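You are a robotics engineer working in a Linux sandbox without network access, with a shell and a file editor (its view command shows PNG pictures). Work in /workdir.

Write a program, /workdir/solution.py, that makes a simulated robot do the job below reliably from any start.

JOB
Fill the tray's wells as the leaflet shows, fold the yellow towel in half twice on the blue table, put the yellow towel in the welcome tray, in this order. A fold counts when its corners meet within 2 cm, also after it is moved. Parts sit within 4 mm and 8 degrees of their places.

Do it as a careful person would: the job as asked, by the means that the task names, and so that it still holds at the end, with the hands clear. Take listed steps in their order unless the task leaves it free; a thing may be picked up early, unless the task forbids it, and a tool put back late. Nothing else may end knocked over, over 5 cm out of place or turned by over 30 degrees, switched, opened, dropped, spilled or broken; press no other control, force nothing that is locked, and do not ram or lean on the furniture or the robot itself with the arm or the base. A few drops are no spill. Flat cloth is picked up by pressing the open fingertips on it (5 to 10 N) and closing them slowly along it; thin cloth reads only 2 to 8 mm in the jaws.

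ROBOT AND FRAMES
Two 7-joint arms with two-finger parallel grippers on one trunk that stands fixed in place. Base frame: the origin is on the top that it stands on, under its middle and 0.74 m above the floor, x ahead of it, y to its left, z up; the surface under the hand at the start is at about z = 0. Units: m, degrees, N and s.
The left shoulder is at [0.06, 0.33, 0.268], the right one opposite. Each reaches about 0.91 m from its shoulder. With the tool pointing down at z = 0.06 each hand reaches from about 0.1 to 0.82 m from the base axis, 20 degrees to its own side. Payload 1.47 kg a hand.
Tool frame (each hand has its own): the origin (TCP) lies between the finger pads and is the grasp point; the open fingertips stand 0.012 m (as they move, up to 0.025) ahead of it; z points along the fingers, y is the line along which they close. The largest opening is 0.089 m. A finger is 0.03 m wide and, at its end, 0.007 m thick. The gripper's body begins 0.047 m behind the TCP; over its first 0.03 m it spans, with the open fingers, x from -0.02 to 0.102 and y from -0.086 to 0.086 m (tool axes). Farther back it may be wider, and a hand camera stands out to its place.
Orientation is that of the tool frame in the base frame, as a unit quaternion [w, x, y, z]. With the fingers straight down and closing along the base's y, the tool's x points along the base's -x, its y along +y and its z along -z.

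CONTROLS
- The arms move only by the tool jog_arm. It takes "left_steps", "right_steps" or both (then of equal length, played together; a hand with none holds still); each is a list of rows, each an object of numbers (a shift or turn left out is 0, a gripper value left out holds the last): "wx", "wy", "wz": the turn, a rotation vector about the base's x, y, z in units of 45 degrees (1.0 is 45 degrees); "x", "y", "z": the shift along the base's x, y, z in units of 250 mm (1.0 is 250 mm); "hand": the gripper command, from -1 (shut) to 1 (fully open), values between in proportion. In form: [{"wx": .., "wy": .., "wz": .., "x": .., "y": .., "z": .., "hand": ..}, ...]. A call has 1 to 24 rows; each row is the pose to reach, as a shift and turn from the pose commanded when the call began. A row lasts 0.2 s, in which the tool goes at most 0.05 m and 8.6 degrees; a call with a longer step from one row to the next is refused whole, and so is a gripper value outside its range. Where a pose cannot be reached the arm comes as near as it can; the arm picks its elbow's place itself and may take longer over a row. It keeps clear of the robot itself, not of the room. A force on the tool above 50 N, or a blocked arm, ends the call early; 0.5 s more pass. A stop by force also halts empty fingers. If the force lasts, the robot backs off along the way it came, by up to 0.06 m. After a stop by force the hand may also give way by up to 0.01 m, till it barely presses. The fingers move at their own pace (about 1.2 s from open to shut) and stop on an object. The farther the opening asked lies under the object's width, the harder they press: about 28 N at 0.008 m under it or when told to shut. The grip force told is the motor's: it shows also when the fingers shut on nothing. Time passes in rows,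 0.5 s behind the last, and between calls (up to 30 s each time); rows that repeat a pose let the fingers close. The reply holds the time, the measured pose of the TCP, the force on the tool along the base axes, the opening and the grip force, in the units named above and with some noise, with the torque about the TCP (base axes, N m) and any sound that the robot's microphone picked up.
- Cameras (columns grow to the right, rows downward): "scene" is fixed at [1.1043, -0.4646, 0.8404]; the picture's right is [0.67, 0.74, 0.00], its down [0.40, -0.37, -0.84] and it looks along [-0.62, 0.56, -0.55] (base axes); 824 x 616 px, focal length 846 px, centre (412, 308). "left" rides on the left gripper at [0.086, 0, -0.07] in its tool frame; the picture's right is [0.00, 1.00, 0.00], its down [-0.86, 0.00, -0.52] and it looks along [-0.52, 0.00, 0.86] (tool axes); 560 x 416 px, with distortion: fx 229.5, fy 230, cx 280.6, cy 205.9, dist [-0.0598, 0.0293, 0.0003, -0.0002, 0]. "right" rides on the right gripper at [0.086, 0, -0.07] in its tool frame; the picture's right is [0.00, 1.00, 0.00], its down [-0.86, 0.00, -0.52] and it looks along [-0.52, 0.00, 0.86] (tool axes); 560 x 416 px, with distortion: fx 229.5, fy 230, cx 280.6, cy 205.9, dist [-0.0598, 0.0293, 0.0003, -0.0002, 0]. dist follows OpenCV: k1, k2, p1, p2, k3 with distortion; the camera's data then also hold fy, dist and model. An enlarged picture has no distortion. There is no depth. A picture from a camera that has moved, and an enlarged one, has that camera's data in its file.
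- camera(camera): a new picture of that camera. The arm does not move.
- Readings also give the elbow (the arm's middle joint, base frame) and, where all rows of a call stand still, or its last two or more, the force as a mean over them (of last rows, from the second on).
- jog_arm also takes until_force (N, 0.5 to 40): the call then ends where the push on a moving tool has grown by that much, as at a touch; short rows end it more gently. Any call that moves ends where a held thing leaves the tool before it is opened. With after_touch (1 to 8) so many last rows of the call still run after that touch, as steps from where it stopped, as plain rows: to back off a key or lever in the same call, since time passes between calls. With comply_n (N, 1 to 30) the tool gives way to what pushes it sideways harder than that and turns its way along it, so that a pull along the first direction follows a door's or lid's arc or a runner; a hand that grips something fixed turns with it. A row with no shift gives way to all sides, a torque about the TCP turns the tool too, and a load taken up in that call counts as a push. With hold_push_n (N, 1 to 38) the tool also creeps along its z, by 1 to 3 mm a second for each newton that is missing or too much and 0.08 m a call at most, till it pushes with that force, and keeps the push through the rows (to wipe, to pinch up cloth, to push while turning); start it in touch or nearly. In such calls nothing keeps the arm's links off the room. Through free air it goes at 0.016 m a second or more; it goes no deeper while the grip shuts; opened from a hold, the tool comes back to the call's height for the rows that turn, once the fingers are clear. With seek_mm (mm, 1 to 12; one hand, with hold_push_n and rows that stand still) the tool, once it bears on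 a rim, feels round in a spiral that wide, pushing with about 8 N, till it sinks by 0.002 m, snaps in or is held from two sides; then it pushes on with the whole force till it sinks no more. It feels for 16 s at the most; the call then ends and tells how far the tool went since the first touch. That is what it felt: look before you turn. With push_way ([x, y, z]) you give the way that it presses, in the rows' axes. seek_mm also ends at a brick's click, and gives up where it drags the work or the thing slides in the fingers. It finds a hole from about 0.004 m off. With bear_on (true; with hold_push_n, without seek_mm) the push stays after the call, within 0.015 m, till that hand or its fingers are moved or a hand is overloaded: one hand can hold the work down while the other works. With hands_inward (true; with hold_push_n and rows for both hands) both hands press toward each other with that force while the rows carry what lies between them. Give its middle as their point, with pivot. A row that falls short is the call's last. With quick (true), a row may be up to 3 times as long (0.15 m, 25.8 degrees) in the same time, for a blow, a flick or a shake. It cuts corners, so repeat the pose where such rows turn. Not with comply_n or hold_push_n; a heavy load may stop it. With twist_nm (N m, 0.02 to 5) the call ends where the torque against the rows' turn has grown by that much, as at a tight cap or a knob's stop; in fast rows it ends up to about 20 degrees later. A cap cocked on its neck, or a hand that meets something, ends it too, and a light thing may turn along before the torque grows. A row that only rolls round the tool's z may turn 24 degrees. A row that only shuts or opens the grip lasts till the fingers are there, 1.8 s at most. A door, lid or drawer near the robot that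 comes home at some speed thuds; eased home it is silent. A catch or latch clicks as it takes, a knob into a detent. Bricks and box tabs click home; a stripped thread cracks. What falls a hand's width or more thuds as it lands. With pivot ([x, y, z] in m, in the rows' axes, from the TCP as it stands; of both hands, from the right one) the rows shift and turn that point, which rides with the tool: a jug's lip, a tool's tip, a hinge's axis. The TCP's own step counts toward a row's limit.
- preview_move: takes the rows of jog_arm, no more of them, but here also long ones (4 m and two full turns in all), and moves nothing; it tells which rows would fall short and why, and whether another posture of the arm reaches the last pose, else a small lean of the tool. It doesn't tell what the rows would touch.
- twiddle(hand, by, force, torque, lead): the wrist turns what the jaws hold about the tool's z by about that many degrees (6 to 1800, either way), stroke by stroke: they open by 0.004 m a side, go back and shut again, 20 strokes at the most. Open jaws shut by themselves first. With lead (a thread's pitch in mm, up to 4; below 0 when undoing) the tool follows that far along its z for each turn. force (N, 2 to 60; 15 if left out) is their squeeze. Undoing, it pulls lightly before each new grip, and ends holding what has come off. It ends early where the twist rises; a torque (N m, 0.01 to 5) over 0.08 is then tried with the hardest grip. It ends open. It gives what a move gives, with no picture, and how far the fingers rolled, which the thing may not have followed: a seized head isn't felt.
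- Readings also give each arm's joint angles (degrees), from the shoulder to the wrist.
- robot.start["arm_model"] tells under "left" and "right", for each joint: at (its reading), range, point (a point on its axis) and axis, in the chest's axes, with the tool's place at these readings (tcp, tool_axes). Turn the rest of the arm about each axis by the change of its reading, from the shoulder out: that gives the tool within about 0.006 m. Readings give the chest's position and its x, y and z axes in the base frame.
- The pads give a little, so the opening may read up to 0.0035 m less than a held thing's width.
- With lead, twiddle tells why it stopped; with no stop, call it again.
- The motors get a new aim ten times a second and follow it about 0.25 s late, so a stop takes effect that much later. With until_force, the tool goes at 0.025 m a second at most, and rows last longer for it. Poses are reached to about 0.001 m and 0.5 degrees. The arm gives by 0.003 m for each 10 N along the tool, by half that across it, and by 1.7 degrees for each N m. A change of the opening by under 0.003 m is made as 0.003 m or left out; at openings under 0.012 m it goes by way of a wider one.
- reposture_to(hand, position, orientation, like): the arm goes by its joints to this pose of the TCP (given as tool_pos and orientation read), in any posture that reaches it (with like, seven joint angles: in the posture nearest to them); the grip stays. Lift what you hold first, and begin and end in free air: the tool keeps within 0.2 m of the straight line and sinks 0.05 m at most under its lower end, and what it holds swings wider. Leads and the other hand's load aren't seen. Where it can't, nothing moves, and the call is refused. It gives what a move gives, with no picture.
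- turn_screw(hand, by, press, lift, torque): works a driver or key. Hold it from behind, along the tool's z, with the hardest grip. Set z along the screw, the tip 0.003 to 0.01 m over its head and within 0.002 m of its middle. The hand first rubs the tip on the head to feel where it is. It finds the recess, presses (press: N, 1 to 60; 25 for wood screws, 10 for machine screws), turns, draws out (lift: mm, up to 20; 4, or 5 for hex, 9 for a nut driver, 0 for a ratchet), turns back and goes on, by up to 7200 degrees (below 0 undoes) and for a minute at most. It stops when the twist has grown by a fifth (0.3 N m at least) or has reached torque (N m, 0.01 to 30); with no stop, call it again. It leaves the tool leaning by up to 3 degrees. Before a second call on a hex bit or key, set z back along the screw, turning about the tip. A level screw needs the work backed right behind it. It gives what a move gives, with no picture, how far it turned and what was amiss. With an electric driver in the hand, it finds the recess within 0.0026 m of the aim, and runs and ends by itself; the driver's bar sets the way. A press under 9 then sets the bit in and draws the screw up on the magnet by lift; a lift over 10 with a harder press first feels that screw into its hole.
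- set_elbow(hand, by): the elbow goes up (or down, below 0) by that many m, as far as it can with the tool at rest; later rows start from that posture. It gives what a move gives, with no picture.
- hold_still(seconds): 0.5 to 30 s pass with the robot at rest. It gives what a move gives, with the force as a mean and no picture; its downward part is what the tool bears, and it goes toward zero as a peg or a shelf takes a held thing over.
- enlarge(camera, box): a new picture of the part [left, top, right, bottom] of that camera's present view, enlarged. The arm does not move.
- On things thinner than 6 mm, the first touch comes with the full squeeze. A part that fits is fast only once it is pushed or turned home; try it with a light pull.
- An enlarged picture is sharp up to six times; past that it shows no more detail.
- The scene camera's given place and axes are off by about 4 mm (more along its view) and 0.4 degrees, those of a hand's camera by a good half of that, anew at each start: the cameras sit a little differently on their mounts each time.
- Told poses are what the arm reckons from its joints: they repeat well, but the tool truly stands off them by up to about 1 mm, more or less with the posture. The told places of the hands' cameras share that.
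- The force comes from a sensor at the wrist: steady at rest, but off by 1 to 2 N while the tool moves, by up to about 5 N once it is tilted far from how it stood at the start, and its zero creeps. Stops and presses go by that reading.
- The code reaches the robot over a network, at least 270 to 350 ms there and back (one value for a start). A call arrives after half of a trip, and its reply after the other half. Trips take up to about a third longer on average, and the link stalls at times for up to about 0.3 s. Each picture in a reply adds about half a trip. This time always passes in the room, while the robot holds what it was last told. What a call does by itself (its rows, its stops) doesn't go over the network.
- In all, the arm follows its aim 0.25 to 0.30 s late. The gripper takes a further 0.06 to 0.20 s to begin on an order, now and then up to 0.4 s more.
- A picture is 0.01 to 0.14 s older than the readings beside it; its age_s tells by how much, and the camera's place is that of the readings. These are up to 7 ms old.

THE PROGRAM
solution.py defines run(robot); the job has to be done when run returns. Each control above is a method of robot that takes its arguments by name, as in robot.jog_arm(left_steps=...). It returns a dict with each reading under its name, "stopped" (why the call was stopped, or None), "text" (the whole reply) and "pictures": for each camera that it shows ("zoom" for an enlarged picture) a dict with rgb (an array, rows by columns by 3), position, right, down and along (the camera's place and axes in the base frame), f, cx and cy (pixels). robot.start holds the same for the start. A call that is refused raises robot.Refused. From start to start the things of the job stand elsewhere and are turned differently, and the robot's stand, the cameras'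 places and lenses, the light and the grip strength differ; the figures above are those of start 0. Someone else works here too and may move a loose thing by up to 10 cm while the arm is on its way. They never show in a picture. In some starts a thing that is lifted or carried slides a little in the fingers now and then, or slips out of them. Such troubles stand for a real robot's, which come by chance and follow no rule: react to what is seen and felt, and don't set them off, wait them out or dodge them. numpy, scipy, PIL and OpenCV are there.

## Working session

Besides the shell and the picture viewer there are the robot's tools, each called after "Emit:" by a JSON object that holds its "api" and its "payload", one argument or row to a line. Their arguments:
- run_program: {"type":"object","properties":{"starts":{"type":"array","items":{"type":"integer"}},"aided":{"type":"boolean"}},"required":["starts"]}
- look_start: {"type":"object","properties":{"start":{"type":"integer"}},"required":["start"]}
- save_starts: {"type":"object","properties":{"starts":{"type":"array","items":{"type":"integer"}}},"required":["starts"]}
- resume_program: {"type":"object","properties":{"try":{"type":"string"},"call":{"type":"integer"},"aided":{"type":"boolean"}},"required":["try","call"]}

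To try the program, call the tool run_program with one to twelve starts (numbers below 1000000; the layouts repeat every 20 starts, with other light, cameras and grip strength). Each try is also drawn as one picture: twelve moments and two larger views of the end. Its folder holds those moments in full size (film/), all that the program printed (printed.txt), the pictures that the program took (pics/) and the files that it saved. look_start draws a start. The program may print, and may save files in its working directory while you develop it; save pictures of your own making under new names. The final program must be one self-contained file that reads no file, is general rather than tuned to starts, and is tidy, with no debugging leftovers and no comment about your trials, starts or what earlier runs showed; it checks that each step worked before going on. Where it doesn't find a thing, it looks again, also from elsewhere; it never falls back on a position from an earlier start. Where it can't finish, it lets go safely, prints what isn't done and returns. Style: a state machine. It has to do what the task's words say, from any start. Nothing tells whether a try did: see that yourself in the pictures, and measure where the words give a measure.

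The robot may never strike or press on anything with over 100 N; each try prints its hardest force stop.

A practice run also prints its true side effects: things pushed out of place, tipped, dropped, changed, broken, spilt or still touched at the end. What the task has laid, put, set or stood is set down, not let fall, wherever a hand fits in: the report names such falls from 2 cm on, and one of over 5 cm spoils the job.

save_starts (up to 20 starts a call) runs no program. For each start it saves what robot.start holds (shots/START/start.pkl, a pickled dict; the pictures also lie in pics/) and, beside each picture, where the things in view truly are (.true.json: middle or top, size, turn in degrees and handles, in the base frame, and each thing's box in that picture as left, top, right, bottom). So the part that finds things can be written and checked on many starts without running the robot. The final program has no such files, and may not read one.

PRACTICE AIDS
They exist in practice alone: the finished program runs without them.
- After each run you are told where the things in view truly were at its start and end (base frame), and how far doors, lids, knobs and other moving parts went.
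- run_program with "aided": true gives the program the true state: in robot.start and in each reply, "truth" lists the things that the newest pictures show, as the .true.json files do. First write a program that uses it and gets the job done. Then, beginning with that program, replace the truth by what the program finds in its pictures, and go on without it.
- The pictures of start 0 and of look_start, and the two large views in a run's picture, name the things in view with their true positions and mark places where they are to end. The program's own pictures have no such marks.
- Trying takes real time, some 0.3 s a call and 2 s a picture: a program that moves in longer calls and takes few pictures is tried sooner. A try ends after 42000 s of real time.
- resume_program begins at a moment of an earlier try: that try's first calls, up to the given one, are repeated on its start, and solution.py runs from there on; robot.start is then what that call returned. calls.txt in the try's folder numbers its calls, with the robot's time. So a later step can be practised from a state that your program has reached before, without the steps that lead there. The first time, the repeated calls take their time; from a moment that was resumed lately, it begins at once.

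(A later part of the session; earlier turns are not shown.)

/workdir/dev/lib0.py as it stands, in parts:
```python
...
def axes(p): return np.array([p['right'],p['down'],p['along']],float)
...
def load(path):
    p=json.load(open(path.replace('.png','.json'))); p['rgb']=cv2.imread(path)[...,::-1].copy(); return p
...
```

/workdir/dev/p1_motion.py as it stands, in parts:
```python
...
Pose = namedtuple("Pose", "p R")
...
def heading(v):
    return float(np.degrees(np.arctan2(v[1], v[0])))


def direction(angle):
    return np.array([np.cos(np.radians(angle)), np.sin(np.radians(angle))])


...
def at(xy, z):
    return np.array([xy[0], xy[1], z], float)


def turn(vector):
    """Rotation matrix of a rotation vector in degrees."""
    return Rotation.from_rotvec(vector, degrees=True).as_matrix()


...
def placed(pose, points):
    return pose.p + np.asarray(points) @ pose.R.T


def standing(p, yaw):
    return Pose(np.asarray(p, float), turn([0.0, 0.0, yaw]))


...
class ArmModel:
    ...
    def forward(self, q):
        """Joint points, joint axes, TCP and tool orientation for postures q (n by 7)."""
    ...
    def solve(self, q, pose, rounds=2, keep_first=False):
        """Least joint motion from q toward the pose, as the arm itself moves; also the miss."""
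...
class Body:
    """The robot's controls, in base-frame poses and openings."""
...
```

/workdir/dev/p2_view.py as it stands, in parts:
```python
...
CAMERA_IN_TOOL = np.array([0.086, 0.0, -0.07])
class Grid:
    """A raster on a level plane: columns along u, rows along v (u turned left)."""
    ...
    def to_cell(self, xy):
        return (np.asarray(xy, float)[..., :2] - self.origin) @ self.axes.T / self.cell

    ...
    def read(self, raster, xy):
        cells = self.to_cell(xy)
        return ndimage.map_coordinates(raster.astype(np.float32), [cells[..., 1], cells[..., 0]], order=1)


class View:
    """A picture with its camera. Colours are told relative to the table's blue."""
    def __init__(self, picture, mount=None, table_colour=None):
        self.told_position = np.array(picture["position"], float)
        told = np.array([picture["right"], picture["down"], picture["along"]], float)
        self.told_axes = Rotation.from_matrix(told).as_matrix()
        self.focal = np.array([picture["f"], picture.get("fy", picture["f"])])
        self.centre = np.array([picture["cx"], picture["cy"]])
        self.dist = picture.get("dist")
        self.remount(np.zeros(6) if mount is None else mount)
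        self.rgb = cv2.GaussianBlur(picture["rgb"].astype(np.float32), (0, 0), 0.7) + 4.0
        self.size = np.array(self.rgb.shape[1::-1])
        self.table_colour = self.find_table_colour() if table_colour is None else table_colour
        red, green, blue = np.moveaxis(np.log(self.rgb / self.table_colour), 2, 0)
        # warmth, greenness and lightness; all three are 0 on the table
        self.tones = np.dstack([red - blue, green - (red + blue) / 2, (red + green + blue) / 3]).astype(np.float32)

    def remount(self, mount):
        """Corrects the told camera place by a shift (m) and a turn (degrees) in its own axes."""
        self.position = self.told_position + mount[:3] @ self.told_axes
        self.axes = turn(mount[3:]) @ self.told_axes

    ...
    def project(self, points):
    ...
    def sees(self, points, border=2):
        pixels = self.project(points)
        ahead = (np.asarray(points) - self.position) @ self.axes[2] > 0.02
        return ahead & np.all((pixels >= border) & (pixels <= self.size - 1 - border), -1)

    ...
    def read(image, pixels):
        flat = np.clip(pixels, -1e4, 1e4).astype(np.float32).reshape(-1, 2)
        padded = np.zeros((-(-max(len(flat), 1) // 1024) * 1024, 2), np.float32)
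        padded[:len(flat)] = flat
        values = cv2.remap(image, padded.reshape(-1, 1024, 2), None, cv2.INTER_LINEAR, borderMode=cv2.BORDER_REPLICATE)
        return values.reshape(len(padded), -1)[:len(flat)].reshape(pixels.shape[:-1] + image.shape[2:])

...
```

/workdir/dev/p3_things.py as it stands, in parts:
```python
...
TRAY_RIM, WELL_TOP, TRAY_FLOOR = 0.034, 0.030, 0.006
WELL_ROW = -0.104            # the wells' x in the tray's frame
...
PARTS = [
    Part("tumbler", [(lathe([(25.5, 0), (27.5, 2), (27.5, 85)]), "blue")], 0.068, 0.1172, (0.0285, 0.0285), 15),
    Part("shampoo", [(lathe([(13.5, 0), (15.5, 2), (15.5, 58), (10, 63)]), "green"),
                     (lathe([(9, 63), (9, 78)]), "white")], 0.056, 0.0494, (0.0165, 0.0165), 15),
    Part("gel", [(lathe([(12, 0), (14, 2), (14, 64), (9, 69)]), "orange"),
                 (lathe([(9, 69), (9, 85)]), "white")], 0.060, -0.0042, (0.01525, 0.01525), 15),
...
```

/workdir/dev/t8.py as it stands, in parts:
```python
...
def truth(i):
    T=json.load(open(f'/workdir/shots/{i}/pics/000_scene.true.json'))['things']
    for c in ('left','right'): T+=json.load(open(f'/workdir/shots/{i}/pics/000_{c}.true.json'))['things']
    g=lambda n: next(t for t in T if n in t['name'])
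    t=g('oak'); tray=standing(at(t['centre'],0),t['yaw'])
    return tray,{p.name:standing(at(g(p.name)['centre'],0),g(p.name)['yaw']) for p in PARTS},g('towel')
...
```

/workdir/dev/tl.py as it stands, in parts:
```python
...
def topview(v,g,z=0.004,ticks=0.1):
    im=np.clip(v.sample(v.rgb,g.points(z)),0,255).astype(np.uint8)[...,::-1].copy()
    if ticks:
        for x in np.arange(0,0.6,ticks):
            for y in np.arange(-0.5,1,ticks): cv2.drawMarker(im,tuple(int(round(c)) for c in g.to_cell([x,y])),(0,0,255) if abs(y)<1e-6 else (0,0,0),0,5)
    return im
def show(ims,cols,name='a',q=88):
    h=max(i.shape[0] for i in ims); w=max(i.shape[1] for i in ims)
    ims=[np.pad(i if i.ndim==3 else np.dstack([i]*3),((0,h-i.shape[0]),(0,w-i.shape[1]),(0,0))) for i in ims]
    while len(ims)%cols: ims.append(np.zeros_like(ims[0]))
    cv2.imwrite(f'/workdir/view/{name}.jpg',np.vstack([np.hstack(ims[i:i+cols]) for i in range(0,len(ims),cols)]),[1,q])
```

```bash
cd /workdir/dev; cat > t9.py <<'E'
from tl import *
from p4_plan import *
import re,collections
class R: pass
r=R(); r.start=pickle.load(open('/workdir/shots/3/start.pkl','rb')); b=Body(r)
D=sum([pickle.load(open(f,'rb')) for f in glob.glob('/workdir/runs/012*/prev.pkl')],[])
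cnt=collections.Counter(); out=[]
for h,q,qo,path,text in D:
    m=re.search(r'\(row (\d+): ([^;]*); short by ([\d.]+) m and ([\d.]+)',text)
    row,why=(int(m[1]),m[2]) if m else (25,'ok'); cnt[why[:40]]+=1
    qq=q[None].copy(); Q=[]
    for p,Rm in path[:row]:
        qq,miss=b.arms[h].solve(qq,Pose(p,Rm),rounds=3); Q.append(qq[0])
    out.append((h,qo,np.array(Q),row,why))
print(cnt); pickle.dump(out,open('prevq.pkl','wb'))
for why in ("body","other"):
    print(why)
    for h,qo,Q,row,w in [o for o in out if why in o[4] and o[3]>4][::14]:
        P,A,t,Rm=b.arms[h].forward(Q[-1:]); s=np.array([1,SIDE[h],1])
        print(h[0],'tcp',(t[0]*s).round(3),'z',(Rm[0][:,2]*s).round(2),'x',(Rm[0][:,0]*s).round(2),'wr',(P[0,5]*s).round(2),'el',(P[0,3]*s).round(2),'j4 %.0f j6 %.0f'%(Q[-1,3],Q[-1,5]))
E
python3 t9.py
```

```text
Counter({"the arm would meet the robot's body": 359, 'the arm would meet the other arm': 209, 'ok': 138, 'joint 2, 4 at its end (1 is at the shoul': 51, 'joint 4 at its end (1 is at the shoulder': 13, 'joint 4, 7 at its end (1 is at the shoul': 10, 'joint 1 at its end (1 is at the shoulder': 10, 'the arm is stretched': 5, 'joint 7 at its end (1 is at the shoulder': 3, 'joint 2, 7 at its end (1 is at the shoul': 1, 'joint 2, 4, 7 at its end (1 is at the sh': 1})
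body
l tcp [0.16  0.27  0.131] z [-0.34  0.03 -0.94] x [-0.94  0.07  0.34] wr [0.18 0.3  0.39] el [-0.11  0.48  0.46] j4 173 j6 83
r tcp [0.016 0.087 0.064] z [-0.57 -0.01 -0.82] x [ 0.82  0.02 -0.57] wr [0.11 0.13 0.3 ] el [0.03 0.35 0.56] j4 167 j6 52
r tcp [0.134 0.212 0.189] z [ 0.32  0.11 -0.94] x [0.89 0.31 0.34] wr [0.04 0.26 0.42] el [-0.03  0.6   0.36] j4 173 j6 89
l tcp [0.15  0.246 0.149] z [-0.28 -0.2  -0.94] x [ 0.77  0.54 -0.34] wr [0.17 0.36 0.38] el [-0.08  0.59  0.31] j4 175 j6 94
r tcp [0.138 0.237 0.171] z [ 0. -0. -1.] x [ 0.33 -0.94  0.  ] wr [0.09 0.29 0.42] el [-0.14  0.54  0.32] j4 177 j6 93
l tcp [ 0.025 -0.027  0.156] z [-0. -0. -1.] x [ 0.66 -0.75  0.  ] wr [-0.01  0.04  0.4 ] el [-0.1   0.36  0.52] j4 143 j6 61
l tcp [ 0.017 -0.065  0.065] z [-0.18  0.29 -0.94] x [ 0.5  -0.79 -0.34] wr [ 0.08 -0.07  0.31] el [0.18 0.21 0.51] j4 128 j6 57
r tcp [ 0.076 -0.041  0.087] z [ 0. -0. -1.] x [-0.75  0.66 -0.  ] wr [0.08 0.03 0.33] el [0.08 0.3  0.56] j4 148 j6 36
l tcp [ 0.008 -0.042  0.154] z [-0. -0. -1.] x [-0.98  0.19  0.  ] wr [0.01 0.03 0.4 ] el [0.02 0.35 0.56] j4 143 j6 50
r tcp [0.038 0.041 0.105] z [ 0. -0. -1.] x [ 0.7   0.72 -0.  ] wr [0.08 0.1  0.35] el [0.21 0.38 0.52] j4 160 j6 51
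l tcp [ 0.058 -0.073  0.144] z [ 0.13 -0.32 -0.94] x [-0.36  0.87 -0.34] wr [-0.02  0.06  0.35] el [-0.17  0.36  0.45] j4 149 j6 48
l tcp [0.071 0.002 0.187] z [-0.3   0.16 -0.94] x [-0.83  0.45  0.34] wr [0.09 0.01 0.44] el [-0.13  0.28  0.49] j4 135 j6 93
r tcp [0.036 0.056 0.169] z [-0.31  0.48 -0.82] x [-0.45  0.69  0.57] wr [ 0.09 -0.01  0.41] el [-0.02  0.3   0.55] j4 134 j6 90
l tcp [ 0.086 -0.047  0.091] z [ 0.55  0.17 -0.82] x [0.78 0.24 0.57] wr [-0.02 -0.03  0.33] el [0.03 0.24 0.55] j4 134 j6 60
l tcp [0.071 0.053 0.086] z [-0.12  0.32 -0.94] x [-0.32  0.88  0.34] wr [0.09 0.04 0.34] el [0.08 0.32 0.56] j4 149 j6 57
r tcp [0.161 0.243 0.159] z [-0.21 -0.27 -0.94] x [-0.57 -0.75  0.34] wr [0.14 0.33 0.4 ] el [-0.2   0.42  0.38] j4 177 j6 88
l tcp [ 0.197 -0.256  0.091] z [-0. -0. -1.] x [-0.96 -0.28  0.  ] wr [ 0.21 -0.18  0.34] el [0.2  0.15 0.46] j4 92 j6 59
r tcp [0.087 0.067 0.095] z [ 0.32  0.48 -0.82] x [-0.46 -0.68 -0.57] wr [0.02 0.01 0.34] el [0.05 0.28 0.56] j4 143 j6 70
l tcp [0.05  0.007 0.12 ] z [-0.19 -0.28 -0.94] x [-0.53 -0.77  0.34] wr [0.11 0.15 0.33] el [0.16 0.43 0.53] j4 169 j6 25
r tcp [ 0.03  -0.004  0.166] z [ 0. -0. -1.] x [ 0.85 -0.52  0.  ] wr [0.04 0.07 0.41] el [0.07 0.39 0.56] j4 149 j6 53
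l tcp [ 0.056 -0.02   0.116] z [-0.13 -0.56 -0.82] x [-0.19 -0.8   0.57] wr [0.05 0.18 0.28] el [0.12 0.39 0.55] j4 177 j6 -10
l tcp [0.054 0.013 0.146] z [-0.06  0.34 -0.94] x [ 0.17 -0.92 -0.34] wr [0.07 0.   0.4 ] el [0.06 0.31 0.57] j4 137 j6 70
r tcp [0.026 0.073 0.089] z [-0.22 -0.26 -0.94] x [ 0.61  0.71 -0.34] wr [0.05 0.21 0.31] el [0.07 0.48 0.52] j4 182 j6 26
l tcp [0.033 0.008 0.19 ] z [ 0.24 -0.24 -0.94] x [ 0.67 -0.66  0.34] wr [-0.01  0.14  0.41] el [0.02 0.47 0.53] j4 159 j6 46
r tcp [0.158 0.246 0.159] z [ 0. -0. -1.] x [0.87 0.49 0.  ] wr [0.11 0.31 0.41] el [-0.11  0.57  0.33] j4 178 j6 90
other
l tcp [ 0.189 -0.198  0.171] z [ 0.08  0.33 -0.94] x [-0.23 -0.91 -0.34] wr [ 0.15 -0.21  0.43] el [0.09 0.13 0.49] j4 80 j6 86
l tcp [ 0.227 -0.168  0.161] z [ 0.57 -0.02 -0.82] x [-0.82  0.02 -0.57] wr [ 0.11 -0.09  0.38] el [0.07 0.22 0.54] j4 118 j6 54
l tcp [ 0.098 -0.199  0.194] z [ 0.05 -0.34 -0.94] x [-0.13  0.93 -0.34] wr [ 0.08 -0.04  0.4 ] el [0.06 0.27 0.56] j4 128 j6 30
r tcp [ 0.07  -0.13   0.084] z [-0.11  0.33 -0.94] x [ 0.29 -0.89 -0.34] wr [ 0.1  -0.14  0.34] el [0.1  0.17 0.51] j4 109 j6 67
r tcp [ 0.234 -0.264  0.114] z [ 0. -0. -1.] x [-0.52  0.85 -0.  ] wr [ 0.19 -0.2   0.36] el [0.03 0.1  0.45] j4 85 j6 65
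l tcp [ 0.084 -0.206  0.177] z [ 0. -0. -1.] x [-0.9   0.43 -0.  ] wr [ 0.09 -0.13  0.42] el [0.1  0.2  0.53] j4 106 j6 59
l tcp [ 0.166 -0.287  0.071] z [ 0. -0. -1.] x [ 0.87  0.49 -0.  ] wr [ 0.18 -0.21  0.32] el [0.2  0.12 0.42] j4 84 j6 62
l tcp [ 0.105 -0.153  0.18 ] z [ 0. -0. -1.] x [ 0.84  0.55 -0.  ] wr [ 0.09 -0.08  0.43] el [0.05 0.25 0.55] j4 118 j6 56
r tcp [ 0.089 -0.129  0.153] z [ 0.38  0.43 -0.82] x [-0.54 -0.61 -0.57] wr [ 0.01 -0.17  0.4 ] el [0.1  0.15 0.5 ] j4 96 j6 93
l tcp [ 0.131 -0.04   0.141] z [ 0.31  0.49 -0.82] x [-0.44 -0.69 -0.57] wr [ 0.04 -0.09  0.38] el [-0.04  0.22  0.52] j4 119 j6 78
r tcp [ 0.126 -0.182  0.158] z [ 0. -0. -1.] x [-0.96 -0.27 -0.  ] wr [ 0.13 -0.11  0.4 ] el [0.13 0.22 0.54] j4 112 j6 56
r tcp [ 0.165 -0.239  0.149] z [ 0.44 -0.36 -0.82] x [ 0.63 -0.52  0.57] wr [ 0.1  -0.09  0.35] el [0.05 0.2  0.54] j4 121 j6 26
l tcp [ 0.156 -0.228  0.127] z [ 0. -0. -1.] x [ 0.06 -1.    0.  ] wr [ 0.14 -0.15  0.37] el [0.09 0.16 0.51] j4 102 j6 54
l tcp [ 0.101 -0.211  0.178] z [ 0.03 -0.34 -0.94] x [ 0.09 -0.94  0.34] wr [ 0.09 -0.06  0.38] el [0.06 0.25 0.55] j4 126 j6 28
r tcp [ 0.142 -0.235  0.112] z [ 0. -0. -1.] x [ 0.84  0.55 -0.  ] wr [ 0.13 -0.16  0.36] el [0.09 0.16 0.51] j4 102 j6 52
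```

```bash
cd /workdir/dev; cat > t10.py <<'E'
from tl import *
from p4_plan import *
from scipy.optimize import minimize
class R: pass
r=R(); r.start=pickle.load(open('/workdir/shots/3/start.pkl','rb')); b=Body(r)
out=pickle.load(open('prevq.pkl','rb'))
TB=np.array([[0,0,0.0],[0,0,-0.085],[0,0,-0.14],[0,0,-0.2],[0,0,-0.255],[0.078,0,-0.072],[-0.038,0,-0.11],[0,0.052,-0.062],[0,-0.052,-0.062]])
rid=[0,1,2,3,4,5,6,7,7,8,9,9,9,10,11]
def seg(P,a,c):
    d=c-a; t=np.clip(((P-a[:,None])*d[:,None]).sum(-1)/(d*d).sum(-1)[:,None],0,1); return np.linalg.norm(P-a[:,None]-t[...,None]*d[:,None],axis=-1)
F=[];Y=[];W=[]
for h,qo,Q,row,why in out:
    bad='would meet' in why
    if not bad and why!='ok': Q=Q[:-1]
    if len(Q)<3: continue
    Q=Q[-3:] if bad else Q[-6::2]; y=np.ones(len(Q)); 
    if bad: y[-1]=-1
    o='right' if h=='left' else 'left'
    P,A,t,Rm=b.arms[h].forward(Q); Po,Ao,_,_=b.arms[o].forward(np.tile(qo,(len(Q),1)))
    M=np.concatenate([t[:,None]+TB@Rm.transpose(0,2,1),P[:,5:6]+np.array([0,.06,.12,.18])[:,None]*A[:,None,4],P[:,5:6]+0.045*A[:,None,5],P[:,5:6]-0.045*A[:,None,5]],1)
    T=lambda v: np.tile(v,(len(Q),1)).astype(float); e=1e-4*UP
    d=[]
    for p,a,own in ((P,A,1),(Po,Ao,0)):
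        d+=[seg(M,p[:,1]*[1,1,0],p[:,1]),seg(M,p[:,1]+0.06*a[:,1],p[:,1]+0.06*a[:,1]+e),seg(M,p[:,1]-0.06*a[:,1],p[:,1]-0.06*a[:,1]+e),seg(M,p[:,1],p[:,2])]
        if own:
            for k in (-1,-2,-3,-4): d[k][:,10:13]=1
    d+=[seg(M,T([0.02,0,0]),T([0.02-0.16*0.8,0,0.8])),seg(M,T([0.02,0,0]),T([0.02,0,0.07]))]
    F.append(np.stack(d,-1)); Y.append(y); W+=[why]*len(Q)
F=np.concatenate(F); Y=np.concatenate(Y); print(F.shape)
def gap(x): return (F-x[:12][rid][:,None]-x[12:]).reshape(len(F),-1)
x0=np.array([.03,.04,.047,.048,.052,.026,.028,.024,.058,.058,.04,.04]+[.06,.05,.05,.06]*2+[.03,.06])
def loss(x):
    g=gap(x); m=-0.002*np.log(np.exp(-np.clip(g,-.1,.2)/0.002).sum(1))
    return (np.where(Y<0,3,1)*np.logaddexp(0,-Y*m/0.003)).sum()+(((x-x0)/0.02)**2).sum()*2
x=minimize(lambda u:loss(u*0.01),x0*100,method='L-BFGS-B').x*0.01; g=gap(x); m=g.min(1)
print('moving',x[:12].round(3)); print('obst',x[12:].round(3))
print('bad rows gap pct',np.percentile(m[Y<0],[5,50,90,95,99]).round(4),'ok rows',np.percentile(m[Y>0],[1,5,10,50]).round(4))
import collections
k=g.argmin(1)[Y<0]; print(collections.Counter((k%10).tolist()),collections.Counter((k//10).tolist()))
E
python3 t10.py
```

```text
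(2362, 15, 10)
moving [ 0.046  0.04   0.06   0.056  0.05   0.034  0.028  0.03   0.039 -0.01   0.031  0.025]
obst [ 0.061  0.014  0.045  0.067  0.062  0.068  0.064  0.068 -0.002  0.023]
bad rows gap pct [-0.0235 -0.0078  0.0072  0.0191  0.0791] ok rows [-0.0193 -0.0108 -0.0067  0.0108]
Counter({5: 116, 0: 113, 8: 89, 6: 85, 3: 50, 9: 44, 4: 37, 7: 17, 2: 17}) Counter({5: 99, 0: 98, 7: 88, 2: 84, 8: 63, 3: 42, 6: 28, 4: 24, 13: 15, 9: 10, 14: 9, 12: 8})
```

```bash
cd /workdir/dev; cat > dat.py <<'E'
from tl import *
import re
def notes(run='011',kind=None,name=None):
    out=[]
    for d in sorted(glob.glob(f'/workdir/runs/{run}_*'),key=lambda d:int(d.split('start')[1])):
        for l in open(d+'/log.txt'):
            w=l.split()
            if w[0]=='#' and (kind is None or w[1]==kind) and (name is None or w[2]==name):
                f=glob.glob(f'{d}/pics/{int(w[-1]):03d}_*.png')
                if f: out.append((int(d.split('start')[1]),w[1],w[2],f[0]))
    return out
def tru(f):
    p=f.replace('.png','.true.json')
    return json.load(open(p)) if os.path.exists(p) else []
def thing(f,n): return next((t for t in tru(f) if n in t['name']),None)
E
python3 - <<'E'
import sys; sys.path.insert(0,'/workdir/dev')
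from dat import *
ims=[]
for s in (0,6):
  for n in ('tumbler','shampoo','gel','lotion','soap'):
    f=[x for x in notes(kind='zoom',name=n) if x[0]==s][0][3]; ims.append(cv2.resize(cv2.imread(f)[:,70:490],(378,374),interpolation=cv2.INTER_AREA))
for n in ('tumbler','shampoo','gel','lotion','soap'):
    f=[x for x in notes(kind='hover',name=n) if x[0]==14][-1][3]; ims.append(cv2.resize(cv2.imread(f)[100:290,184:376],(378,374),interpolation=cv2.INTER_CUBIC))
show(ims,5); print(open(f.replace('.png','.json')).read(), tru(f)[:1], sorted(os.listdir(os.path.dirname(f)))[:30])
E
```

```text
Traceback (most recent call last):
  File "<stdin>", line 6, in <module>
IndexError: list index out of range
```

View /workdir/view/a.jpg

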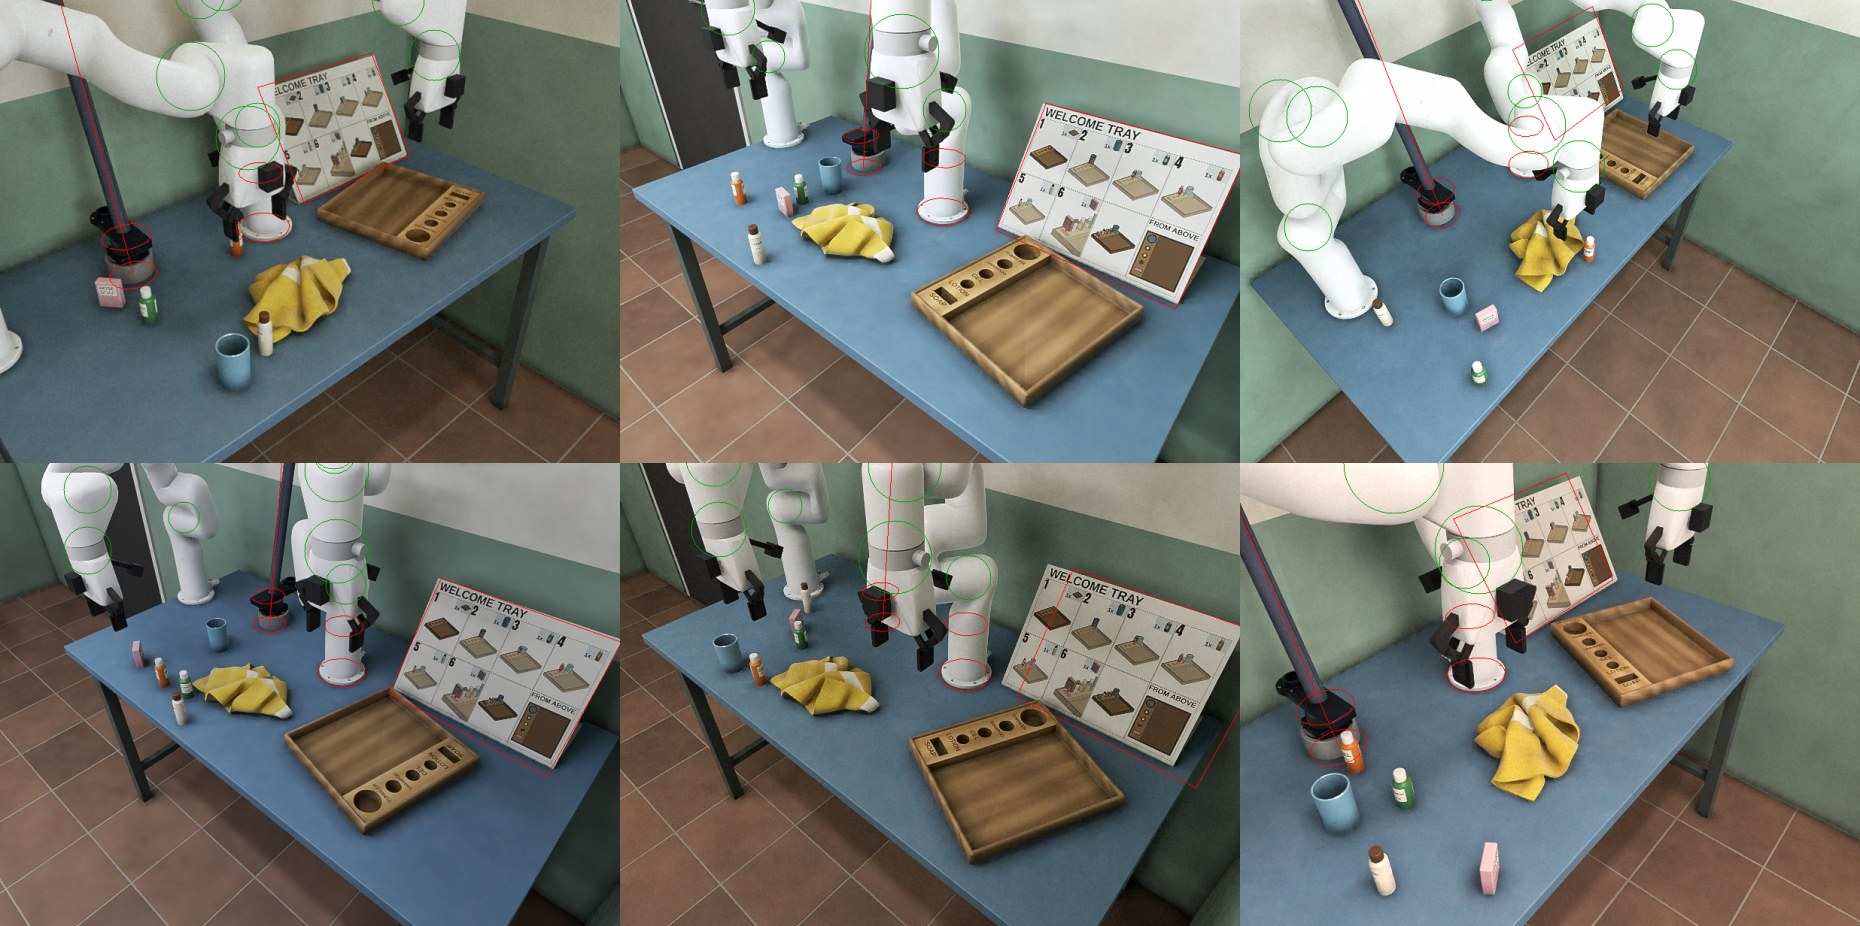

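```bash
cd /workdir; ls runs/011_start0/pics | tr '\n' ' '; grep '#' runs/011_start0/log.txt | tr '\n' ';'; head -12 runs/011_start0/calls.txt | cut -c1-120; rm view/a.jpg
```

```text
000_left.json 000_left.png 000_right.json 000_right.png 000_scene.json 000_scene.png 004_left.json 004_left.png 004_left.true.json 005_right.json 005_right.png 005_right.true.json 008_left.json 008_left.png 008_left.true.json 009_scene.json 009_scene.png 009_scene.true.json 011_left.json 011_left.png 011_left.true.json 018_left.json 018_left.png 018_left.true.json 020_left.json 020_left.png 020_left.true.json 021_zoom.json 021_zoom.png 021_zoom.true.json 035_left.json 035_left.png 035_left.true.json 039_left.json 039_left.png 039_left.true.json 047_left.json 047_left.png 047_left.true.json 049_left.json 049_left.png 049_left.true.json 050_zoom.json 050_zoom.png 050_zoom.true.json 057_left.json 057_left.png 057_left.true.json 062_left.json 062_left.png 062_left.true.json 070_left.json 070_left.png 070_left.true.json 072_left.json 072_left.png 072_left.true.json 074_zoom.json 074_zoom.png 074_zoom.true.json 080_left.json 080_left.png 080_left.true.json 083_left.json 083_left.png 083_left.true.json 089_left.json 089_left.png 089_left.true.json 092_left.json 092_left.png 092_left.true.json 093_zoom.json 093_zoom.png 093_zoom.true.json 099_left.json 099_left.png 099_left.true.json 103_left.json 103_left.png 103_left.true.json 110_left.json 110_left.png 110_left.true.json 113_left.json 113_left.png 113_left.true.json 114_zoom.json 114_zoom.png 114_zoom.true.json 122_left.json 122_left.png 122_left.true.json 124_left.json 124_left.png 124_left.true.json # hover tumbler left 9;# above tumbler left 14;# low tumbler left 16;# zoom tumbler left 17;# after tumbler left 28;# hover shampoo left 31;# above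 shampoo left 37;# low shampoo left 39;# zoom shampoo left 40;# after shampoo left 45;# hover gel left 49;# above gel left 55;# low gel left 57;# zoom gel left 58;# after gel left 63;# hover lotion left 65;# above lotion left 70;# low lotion left 72;# zoom lotion left 73;# after lotion left 78;# hover soap left 81;# above soap left 87;# low soap left 89;# zoom soap left 90;# after soap left 97;# end 99;1 5.4 s jog_arm
2 6.8 s jog_arm
3 7.1 s camera
4 7.7 s camera
5 12.2 s jog_arm
6 12.7 s camera
7 13.2 s camera
8 15.8 s jog_arm
9 16.1 s camera
10 20.1 s jog_arm
11 22.4 s jog_arm
12 23.9 s jog_arm
```

```bash
cd /workdir/dev; python3 - <<'E'
s=open('dat.py').read()
s=s.replace("""        for l in open(d+'/log.txt'):
            w=l.split()
""","""        fs=[f for f in sorted(glob.glob(d+'/pics/*.png')) if not os.path.basename(f).startswith('000')]; k=-1
        for l in open(d+'/log.txt'):
            w=l.split()
            if len(w)>2 and w[2] in('camera','enlarge'): k+=1
""").replace("""                f=glob.glob(f'{d}/pics/{int(w[-1]):03d}_*.png')
                if f: out.append((int(d.split('start')[1]),w[1],w[2],f[0]))""","""                if k<len(fs): out.append((int(d.split('start')[1]),w[1],w[2],fs[k]))""")
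open('dat.py','w').write(s)
E
python3 - <<'E'
import sys; sys.path.insert(0,'/workdir/dev')
from dat import *
ims=[]
for s in (0,6):
  for n in ('tumbler','shampoo','gel','lotion','soap'):
    f=[x for x in notes(kind='zoom',name=n) if x[0]==s][0][3]; im=cv2.imread(f); h,w=im.shape[:2]; ims.append(cv2.resize(im[:,(w-h)//2:(w+h)//2],(374,374),interpolation=cv2.INTER_AREA))
print(open(f.replace('.png','.json')).read(),im.shape)
for n in ('tumbler','shampoo','gel','lotion','soap'):
    f=[x for x in notes(kind='hover',name=n) if x[0]==14][-1][3]; ims.append(cv2.resize(cv2.imread(f)[100:290,185:375],(374,374),interpolation=cv2.INTER_CUBIC))
show(ims,5)
E
```

```text
{"position": [0.3981, 0.7897, 0.1718], "right": [0.9566, -0.2914, 0.0004], "down": [-0.2498, -0.8194, 0.5159], "along": [-0.15, -0.4937, -0.8567], "f": 414.7, "cx": 280.9, "cy": 177.7, "age_s": 0.047} (414, 560, 3)
```

View /workdir/view/a.jpg

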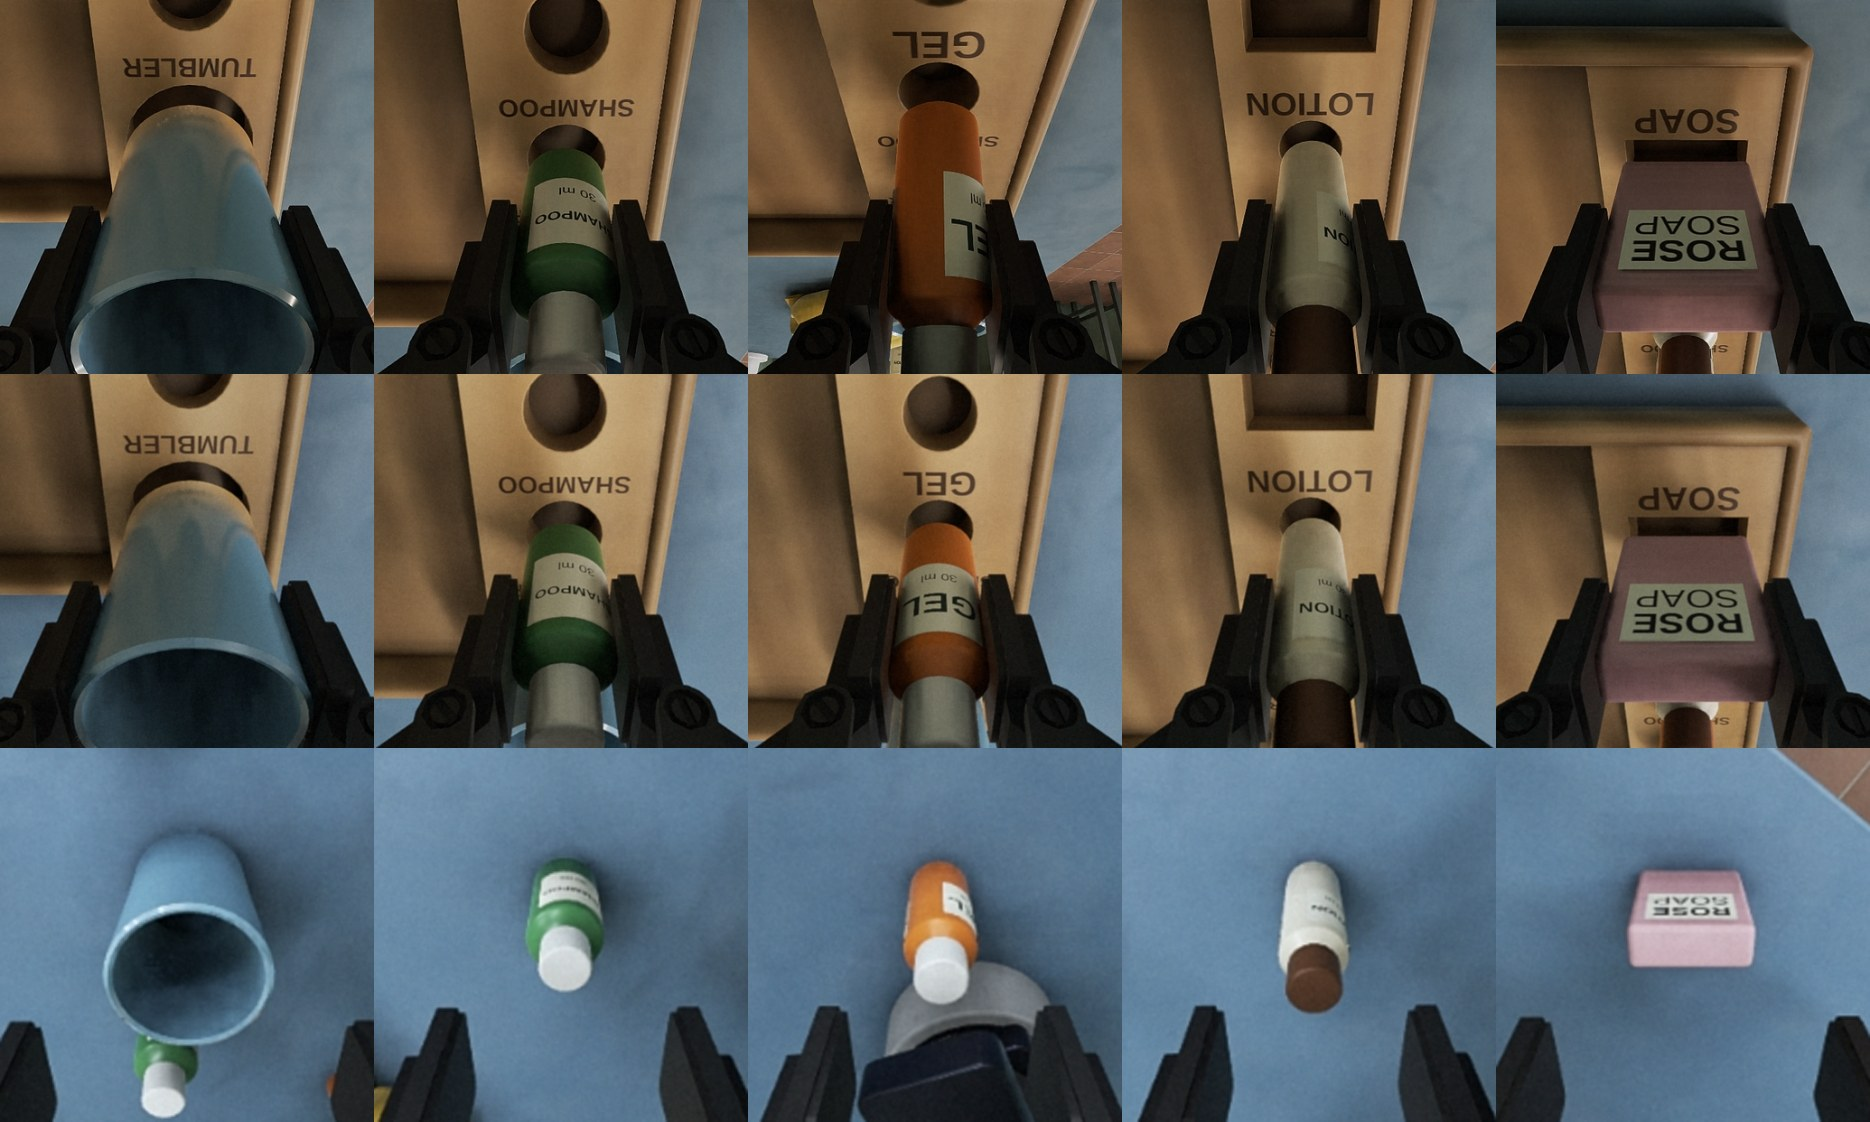

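```bash
cd /workdir/dev; cat > p3b_fit.py <<'E'
from p3_things import *
#<
# ----------------------------------------------------------------------------
# Fitting outlines to the edges in pictures
# ----------------------------------------------------------------------------

def hulls(view, part, pose):
    """The outlines of a part's pieces as (model points, pixels), the nearest piece first."""
    outlines = []
    for points, _ in sorted(part.pieces, key=lambda piece: np.linalg.norm(placed(pose, piece[0].mean(0)) - view.position)):
        pixels = view.project(placed(pose, points)).astype(np.float32)
        order = cv2.convexHull(pixels, clockwise=False, returnPoints=False)[:, 0]
        outlines.append((points[order], pixels[order]))
    return outlines


def depth_inside(pixels, hull):
    """How far (px) each pixel lies inside a convex outline."""
    sides = np.roll(hull, -1, 0) - hull
    sides = sides / np.maximum(np.linalg.norm(sides, axis=1, keepdims=True), 1e-6)
    offsets = pixels[:, None] - hull
    return (sides[:, 0] * offsets[..., 1] - sides[:, 1] * offsets[..., 0]).min(1)


def beads(points, pixels, spacing):
    """Evenly spaced points of a closed outline, with their outward normals in the picture."""
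    points, pixels = np.vstack([points, points[:1]]), np.vstack([pixels, pixels[:1]])
    way = np.concatenate([[0.0], np.cumsum(np.linalg.norm(np.diff(pixels, axis=0), axis=1))])
    marks = np.linspace(0, way[-1], int(np.clip(way[-1] / spacing, 12, 160)), endpoint=False)
    sides = np.diff(pixels, axis=0)[np.searchsorted(way, marks, "right") - 1]
    normals = sides[:, ::-1] * [1, -1] / np.maximum(np.linalg.norm(sides, axis=1, keepdims=True), 1e-6)
    return np.stack([np.interp(marks, way, column) for column in points.T], 1), normals


def uncovered(view, pose, points, normals, covers):
    pixels = view.project(placed(pose, points))
    keep = view.sees(placed(pose, points), 3)
    for hull in covers:
        keep &= depth_inside(pixels, hull) < -1.5
    return points[keep], normals[keep]


def part_sketch(part):
    def sketch(view, pose):
        found, covers = [], []
        for points, pixels in hulls(view, part, pose):
            found.append(uncovered(view, pose, *beads(points, pixels, 2.5), covers))
            covers.append(pixels)
        return np.vstack([f[0] for f in found]), np.vstack([f[1] for f in found])
    return sketch


def well_rim(part):
    if part.is_round:
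        flat = direction(np.arange(0.0, 360.0, 5.0)).T
    else:
        flat = np.array([[1, 1], [-1, 1], [-1, -1], [1, -1]])
    return np.hstack([part.well + flat * part.well_half, np.full((len(flat), 1), WELL_TOP)])


def wells_sketch(parts, in_the_way=()):
    """The rims of these parts' wells, less what the (part, pose) pairs hide."""
    def sketch(view, pose):
        covers = [pixels for thing in in_the_way for _, pixels in hulls(view, *thing)]
        found = []
        for part in parts:
            rim = well_rim(part)[::-1]
            found.append(uncovered(view, pose, *beads(rim, view.project(placed(pose, rim)), 2.0), covers))
        return np.vstack([f[0] for f in found]), np.vstack([f[1] for f in found])
    return sketch


def find_edges(view, pixels, normals, reach, dark_inside):
    """Along each normal, the offset (px) and strength of the likeliest edge."""
    offsets = np.arange(-reach - 1.0, reach + 1.01, 0.5)
    profile = view.read(view.shades, pixels[:, None] + offsets[:, None] * normals[:, None])
    steps = profile[:, 2:] - profile[:, :-2]
    strength = np.maximum(steps.sum(2), 0.0) / 1.7 if dark_inside else np.linalg.norm(steps, axis=2)
    before, middle, after = strength[:, :-2], strength[:, 1:-1], strength[:, 2:]
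    offsets = offsets[2:-2]
    merit = np.sqrt(middle) * ((middle >= before) & (middle > after)) * np.exp(-0.7 * (offsets / reach) ** 2)
    best = (np.arange(len(pixels)), merit.argmax(1))
    bend = np.maximum(2 * middle[best] - before[best] - after[best], 1e-6)
    between = np.clip((after[best] - before[best]) / (2 * bend), -0.5, 0.5)
    return offsets[best[1]] + 0.5 * between, middle[best] * (merit[best] > 0)


def nudged(pose, change, axes, pivot):
    """The pose shifted (mm) along and turned (degrees) about the columns of `axes`."""
    R = turn(axes @ change[3:])
    return Pose(pivot + R @ (pose.p - pivot) + axes @ change[:3] / 1000, R @ pose.R)


def fit_outline(views, sketch, guess, slack, reaches, axes=np.eye(3), pivot=None, dark_inside=False):
    """Fits a pose to the edges. `slack` is how far (mm, degrees) it may be off along and about the axes.

    Returns the pose and the share of the outline that lies on an edge.
    """
    slack = np.array(slack, float)
    pivot = guess.p if pivot is None else pivot
    scaled, support = np.zeros(6), 0.0
    for reach in reaches:
        pose, matches = nudged(guess, scaled * slack, axes, pivot), []
        for view in views:
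            points, normals = sketch(view, pose)
            if len(points) >= 6:
                pixels = view.project(placed(pose, points))
                px_per_mm = view.focal[0] / np.linalg.norm(placed(pose, points).mean(0) - view.position) / 1000
                offsets, strength = find_edges(view, pixels, normals, max(2.0, np.round(reach * px_per_mm)), dark_inside)
                matches.append((view, points, normals, pixels + offsets[:, None] * normals, np.minimum(strength / 0.05, 1.0)))
        if not matches:
            return guess, 0.0

        def misses(u):
            moved = nudged(guess, u * slack, axes, pivot)
            return np.concatenate([((view.project(placed(moved, points)) - edges) * normals).sum(1)
                                   for view, points, normals, edges, _ in matches])

        trust = np.concatenate([match[4] for match in matches])
        tolerance = 0.4 + 0.25 * reach
        for _ in range(4):
            miss = misses(scaled)
            J = np.stack([(misses(scaled + 0.01 * e) - miss) / 0.01 for e in np.eye(6)], 1)
            weights = trust / (1 + (miss / tolerance) ** 2) ** 2
            scaled = scaled - np.linalg.solve(J.T @ (weights[:, None] * J) + np.eye(6), J.T @ (weights * miss) + scaled)
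        support = float(np.mean(trust * (np.abs(misses(scaled)) < 1.0)))
    return nudged(guess, scaled * slack, axes, pivot), support
E
python3 - <<'E'
s=open('p2_view.py').read()
s=s.replace("        red, green, blue = np.moveaxis(np.log(self.rgb / self.table_colour), 2, 0)","        self.shades = (self.rgb / self.table_colour.mean()).astype(np.float32)\n        red, green, blue = np.moveaxis(np.log(self.rgb / self.table_colour), 2, 0)")
open('p2_view.py','w').write(s)
E
cat >> dat.py <<'E'
from p3b_fit import *
PN={p.name:p for p in PARTS}
def tpose(f,n):
    t=thing(f,n)
    return None if t is None else standing(at(t['centre'],0 if n=='oak' else t['centre'][2]-PN[n].height/2),t['yaw'])
def view_of(f,mount=None):
    if 'zoom' in f:
        fs=sorted(glob.glob(os.path.dirname(f)+'/*.png')); return View(pic(f),mount,View(pic(fs[fs.index(f)-1])).table_colour)
    return View(pic(f),mount)
def tool_of(v):
    A=np.array([[0,1,0],[-0.857,0,-0.515],[-0.515,0,0.857]]); R=v.told_axes.T@Rotation.from_matrix(A).as_matrix(); return Pose(v.told_position-R@CAMERA_IN_TOOL,R)
def draw(v,items,scale=3,box=None):
    im=np.clip(v.rgb,0,255).astype(np.uint8)[...,::-1]; P=[v.project(placed(pose,sk(v,pose)[0])) for sk,pose in items]
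    if box is None:
        c=(P[0].min(0)+P[0].max(0))/2; h=int(187/scale); box=np.array([c[0]-h,c[1]-h,c[0]+h,c[1]+h]).round().astype(int)
    M=np.array([[scale,0,-box[0]*scale],[0,scale,-box[1]*scale]],float); im=cv2.warpAffine(np.ascontiguousarray(im),M,(int((box[2]-box[0])*scale),int((box[3]-box[1])*scale)),flags=cv2.INTER_CUBIC)
    for p,c in zip(P,[(0,0,255),(255,0,255),(0,255,255)]*3):
        for q in p: cv2.circle(im,tuple(((q-box[:2])*scale*8).round().astype(int).tolist()),6,c,-1,cv2.LINE_AA,3)
    return im
E
cat > t11.py <<'E'
from dat import *
# tray geometry + mounts: bundle over all left pictures of a run that show empty wells
import scipy.sparse as sp
obs=[]; runs=[0,4,5,6,9,12,14,17]; N=notes()
for s in runs:
    for st,kind,name,f in N:
        if st!=s or kind not in('above','after','low','zoom') or 'right' in f: continue
        k=[p.name for p in PARTS].index(name); free=PARTS[k+1:]
        tray=tpose(f,'oak')
        if not free or tray is None or (kind=='zoom' and name!='lotion' and 0): continue
        v=view_of(f); things=[(p,tpose(f,p.name)) for p in PARTS if tpose(f,p.name) is not None]
        sk=wells_sketch(free,things); pose,sup=fit_outline([v],sk,tray,[5,5,3,.3,.3,1],[4,2,1,1],dark_inside=True,pivot=placed(tray,[WELL_ROW,0,.03]))
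        if sup<0.6: continue
        for p in free:
            pts,nr=wells_sketch([p],things)(v,pose)
            if len(pts)<20: continue
            px=v.project(placed(pose,pts)); o,g=find_edges(v,px,nr,2.0,True); ok=g>0.06
            v2=v; obs.append((runs.index(s),f,v,PARTS.index(p),(pts[ok,:2]-p.well)/p.well_half,nr[ok],(px+o[:,None]*nr)[ok],tray))
        v.rgb=v.tones=v.shades=None
fs=sorted({o[1] for o in obs}); print(len(fs),len(obs))
def unpack(x): return x[:5],x[5:10],x[10:16],x[16:16+6*len(runs)].reshape(-1,6),x[16+6*len(runs):].reshape(-1,4)
def res(x):
    dy,dx,dr,M,T=unpack(x); R=[]
    for r,f,v,k,u,nr,e,tray in obs:
        p=PARTS[k]; v.remount(M[r]*[.001,.001,.001,1,1,1]); t=T[fs.index(f)]
        half=p.well_half+np.array([dr[k],dr[k] if k<4 else dr[5]])/1000
        P=np.c_[p.well+np.array([dx[k],dy[k]])/1000+u*half,np.full(len(u),WELL_TOP)]
        pose=nudged(tray,np.array([*t[:3],0,0,t[3]]),np.eye(3),tray.p)
        d=((v.project(placed(pose,P))-e)*nr).sum(1); R.append(d/np.sqrt(1+(d/0.4)**2)/0.3*0.4)
    return np.concatenate(R+[dy/1,dx/1,[dy.mean()*30,dx.mean()*30],(M/[2,2,2,.25,.25,.25]).ravel(),(T/[.7,.7,.3,.3]).ravel()])
x=np.zeros(16+6*len(runs)+4*len(fs))
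for it in range(5):
    r0=res(x); J=np.stack([(res(x+1e-3*e)-r0)/1e-3 for e in np.eye(len(x))],1); x=x-np.linalg.solve(J.T@J+1e-6*np.eye(len(x)),J.T@r0)*0.8
dy,dx,dr,M,T=unpack(x); print('dy',dy,'dx',dx,'dr',dr); print(M.round(2)); print('T std',T.std(0),np.median(np.abs(r0))*0.3/0.4)
pickle.dump({s:M[i]*[.001,.001,.001,1,1,1] for i,s in enumerate(runs)},open('mounts.pkl','wb'))
E
time python3 t11.py
```

```text
96 150
dy [-0.9543 -0.7996 -0.1776  0.4932  1.4648] dx [-0.1129  0.3576  0.2131  0.1386 -0.5933] dr [ 0.     -0.066  -0.0668  0.004  -0.5959 -0.1547]
[[-1.01 -1.25  3.62 -0.01  0.24  0.1 ]
 [ 0.    0.    0.    0.    0.    0.  ]
 [ 3.09  1.17 -1.03  0.11 -0.17  0.2 ]
 [-0.29 -1.31  0.29  0.11  0.32  0.07]
 [-0.89 -1.1   1.25  0.24 -0.03  0.25]
 [ 2.27 -1.35  1.06  0.03 -0.   -0.03]
 [-1.83 -0.85 -2.52  0.06  0.08  0.07]
 [ 1.01 -3.03 -0.33  0.01  0.33 -0.16]]
T std [0.2935 0.1839 0.0627 0.0616] 0.2226214802128112
real	0m33.570s
user	0m33.364s
sys	0m0.780s
```

```bash
cd /workdir/dev; python3 - <<'E'
from dat import *
ims=[]
for s in (0,2,4,5,6,8,9,10,11,12,14,17):
    f=[x for x in sorted(glob.glob(f'/workdir/runs/011_start{s}/pics/*left.png')) if '000' not in os.path.basename(x)][0]
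    v=View(pic(f)); t=tpose(f,'oak'); g=Grid(placed(t,[WELL_ROW,0,0]),(0.1,0.34),0.0007,heading(t.R[:,0]))
    im=topview(v,g,0.03,0)
    for p in PARTS: cv2.polylines(im,[g.to_cell(placed(t,well_rim(p))).round().astype(np.int32)],True,(0,255,0),1)
    cv2.putText(im,str(s),(2,14),0,0.5,(0,0,255),2); ims.append(im)
show(ims,12)
E
```

```text
(no output)
```

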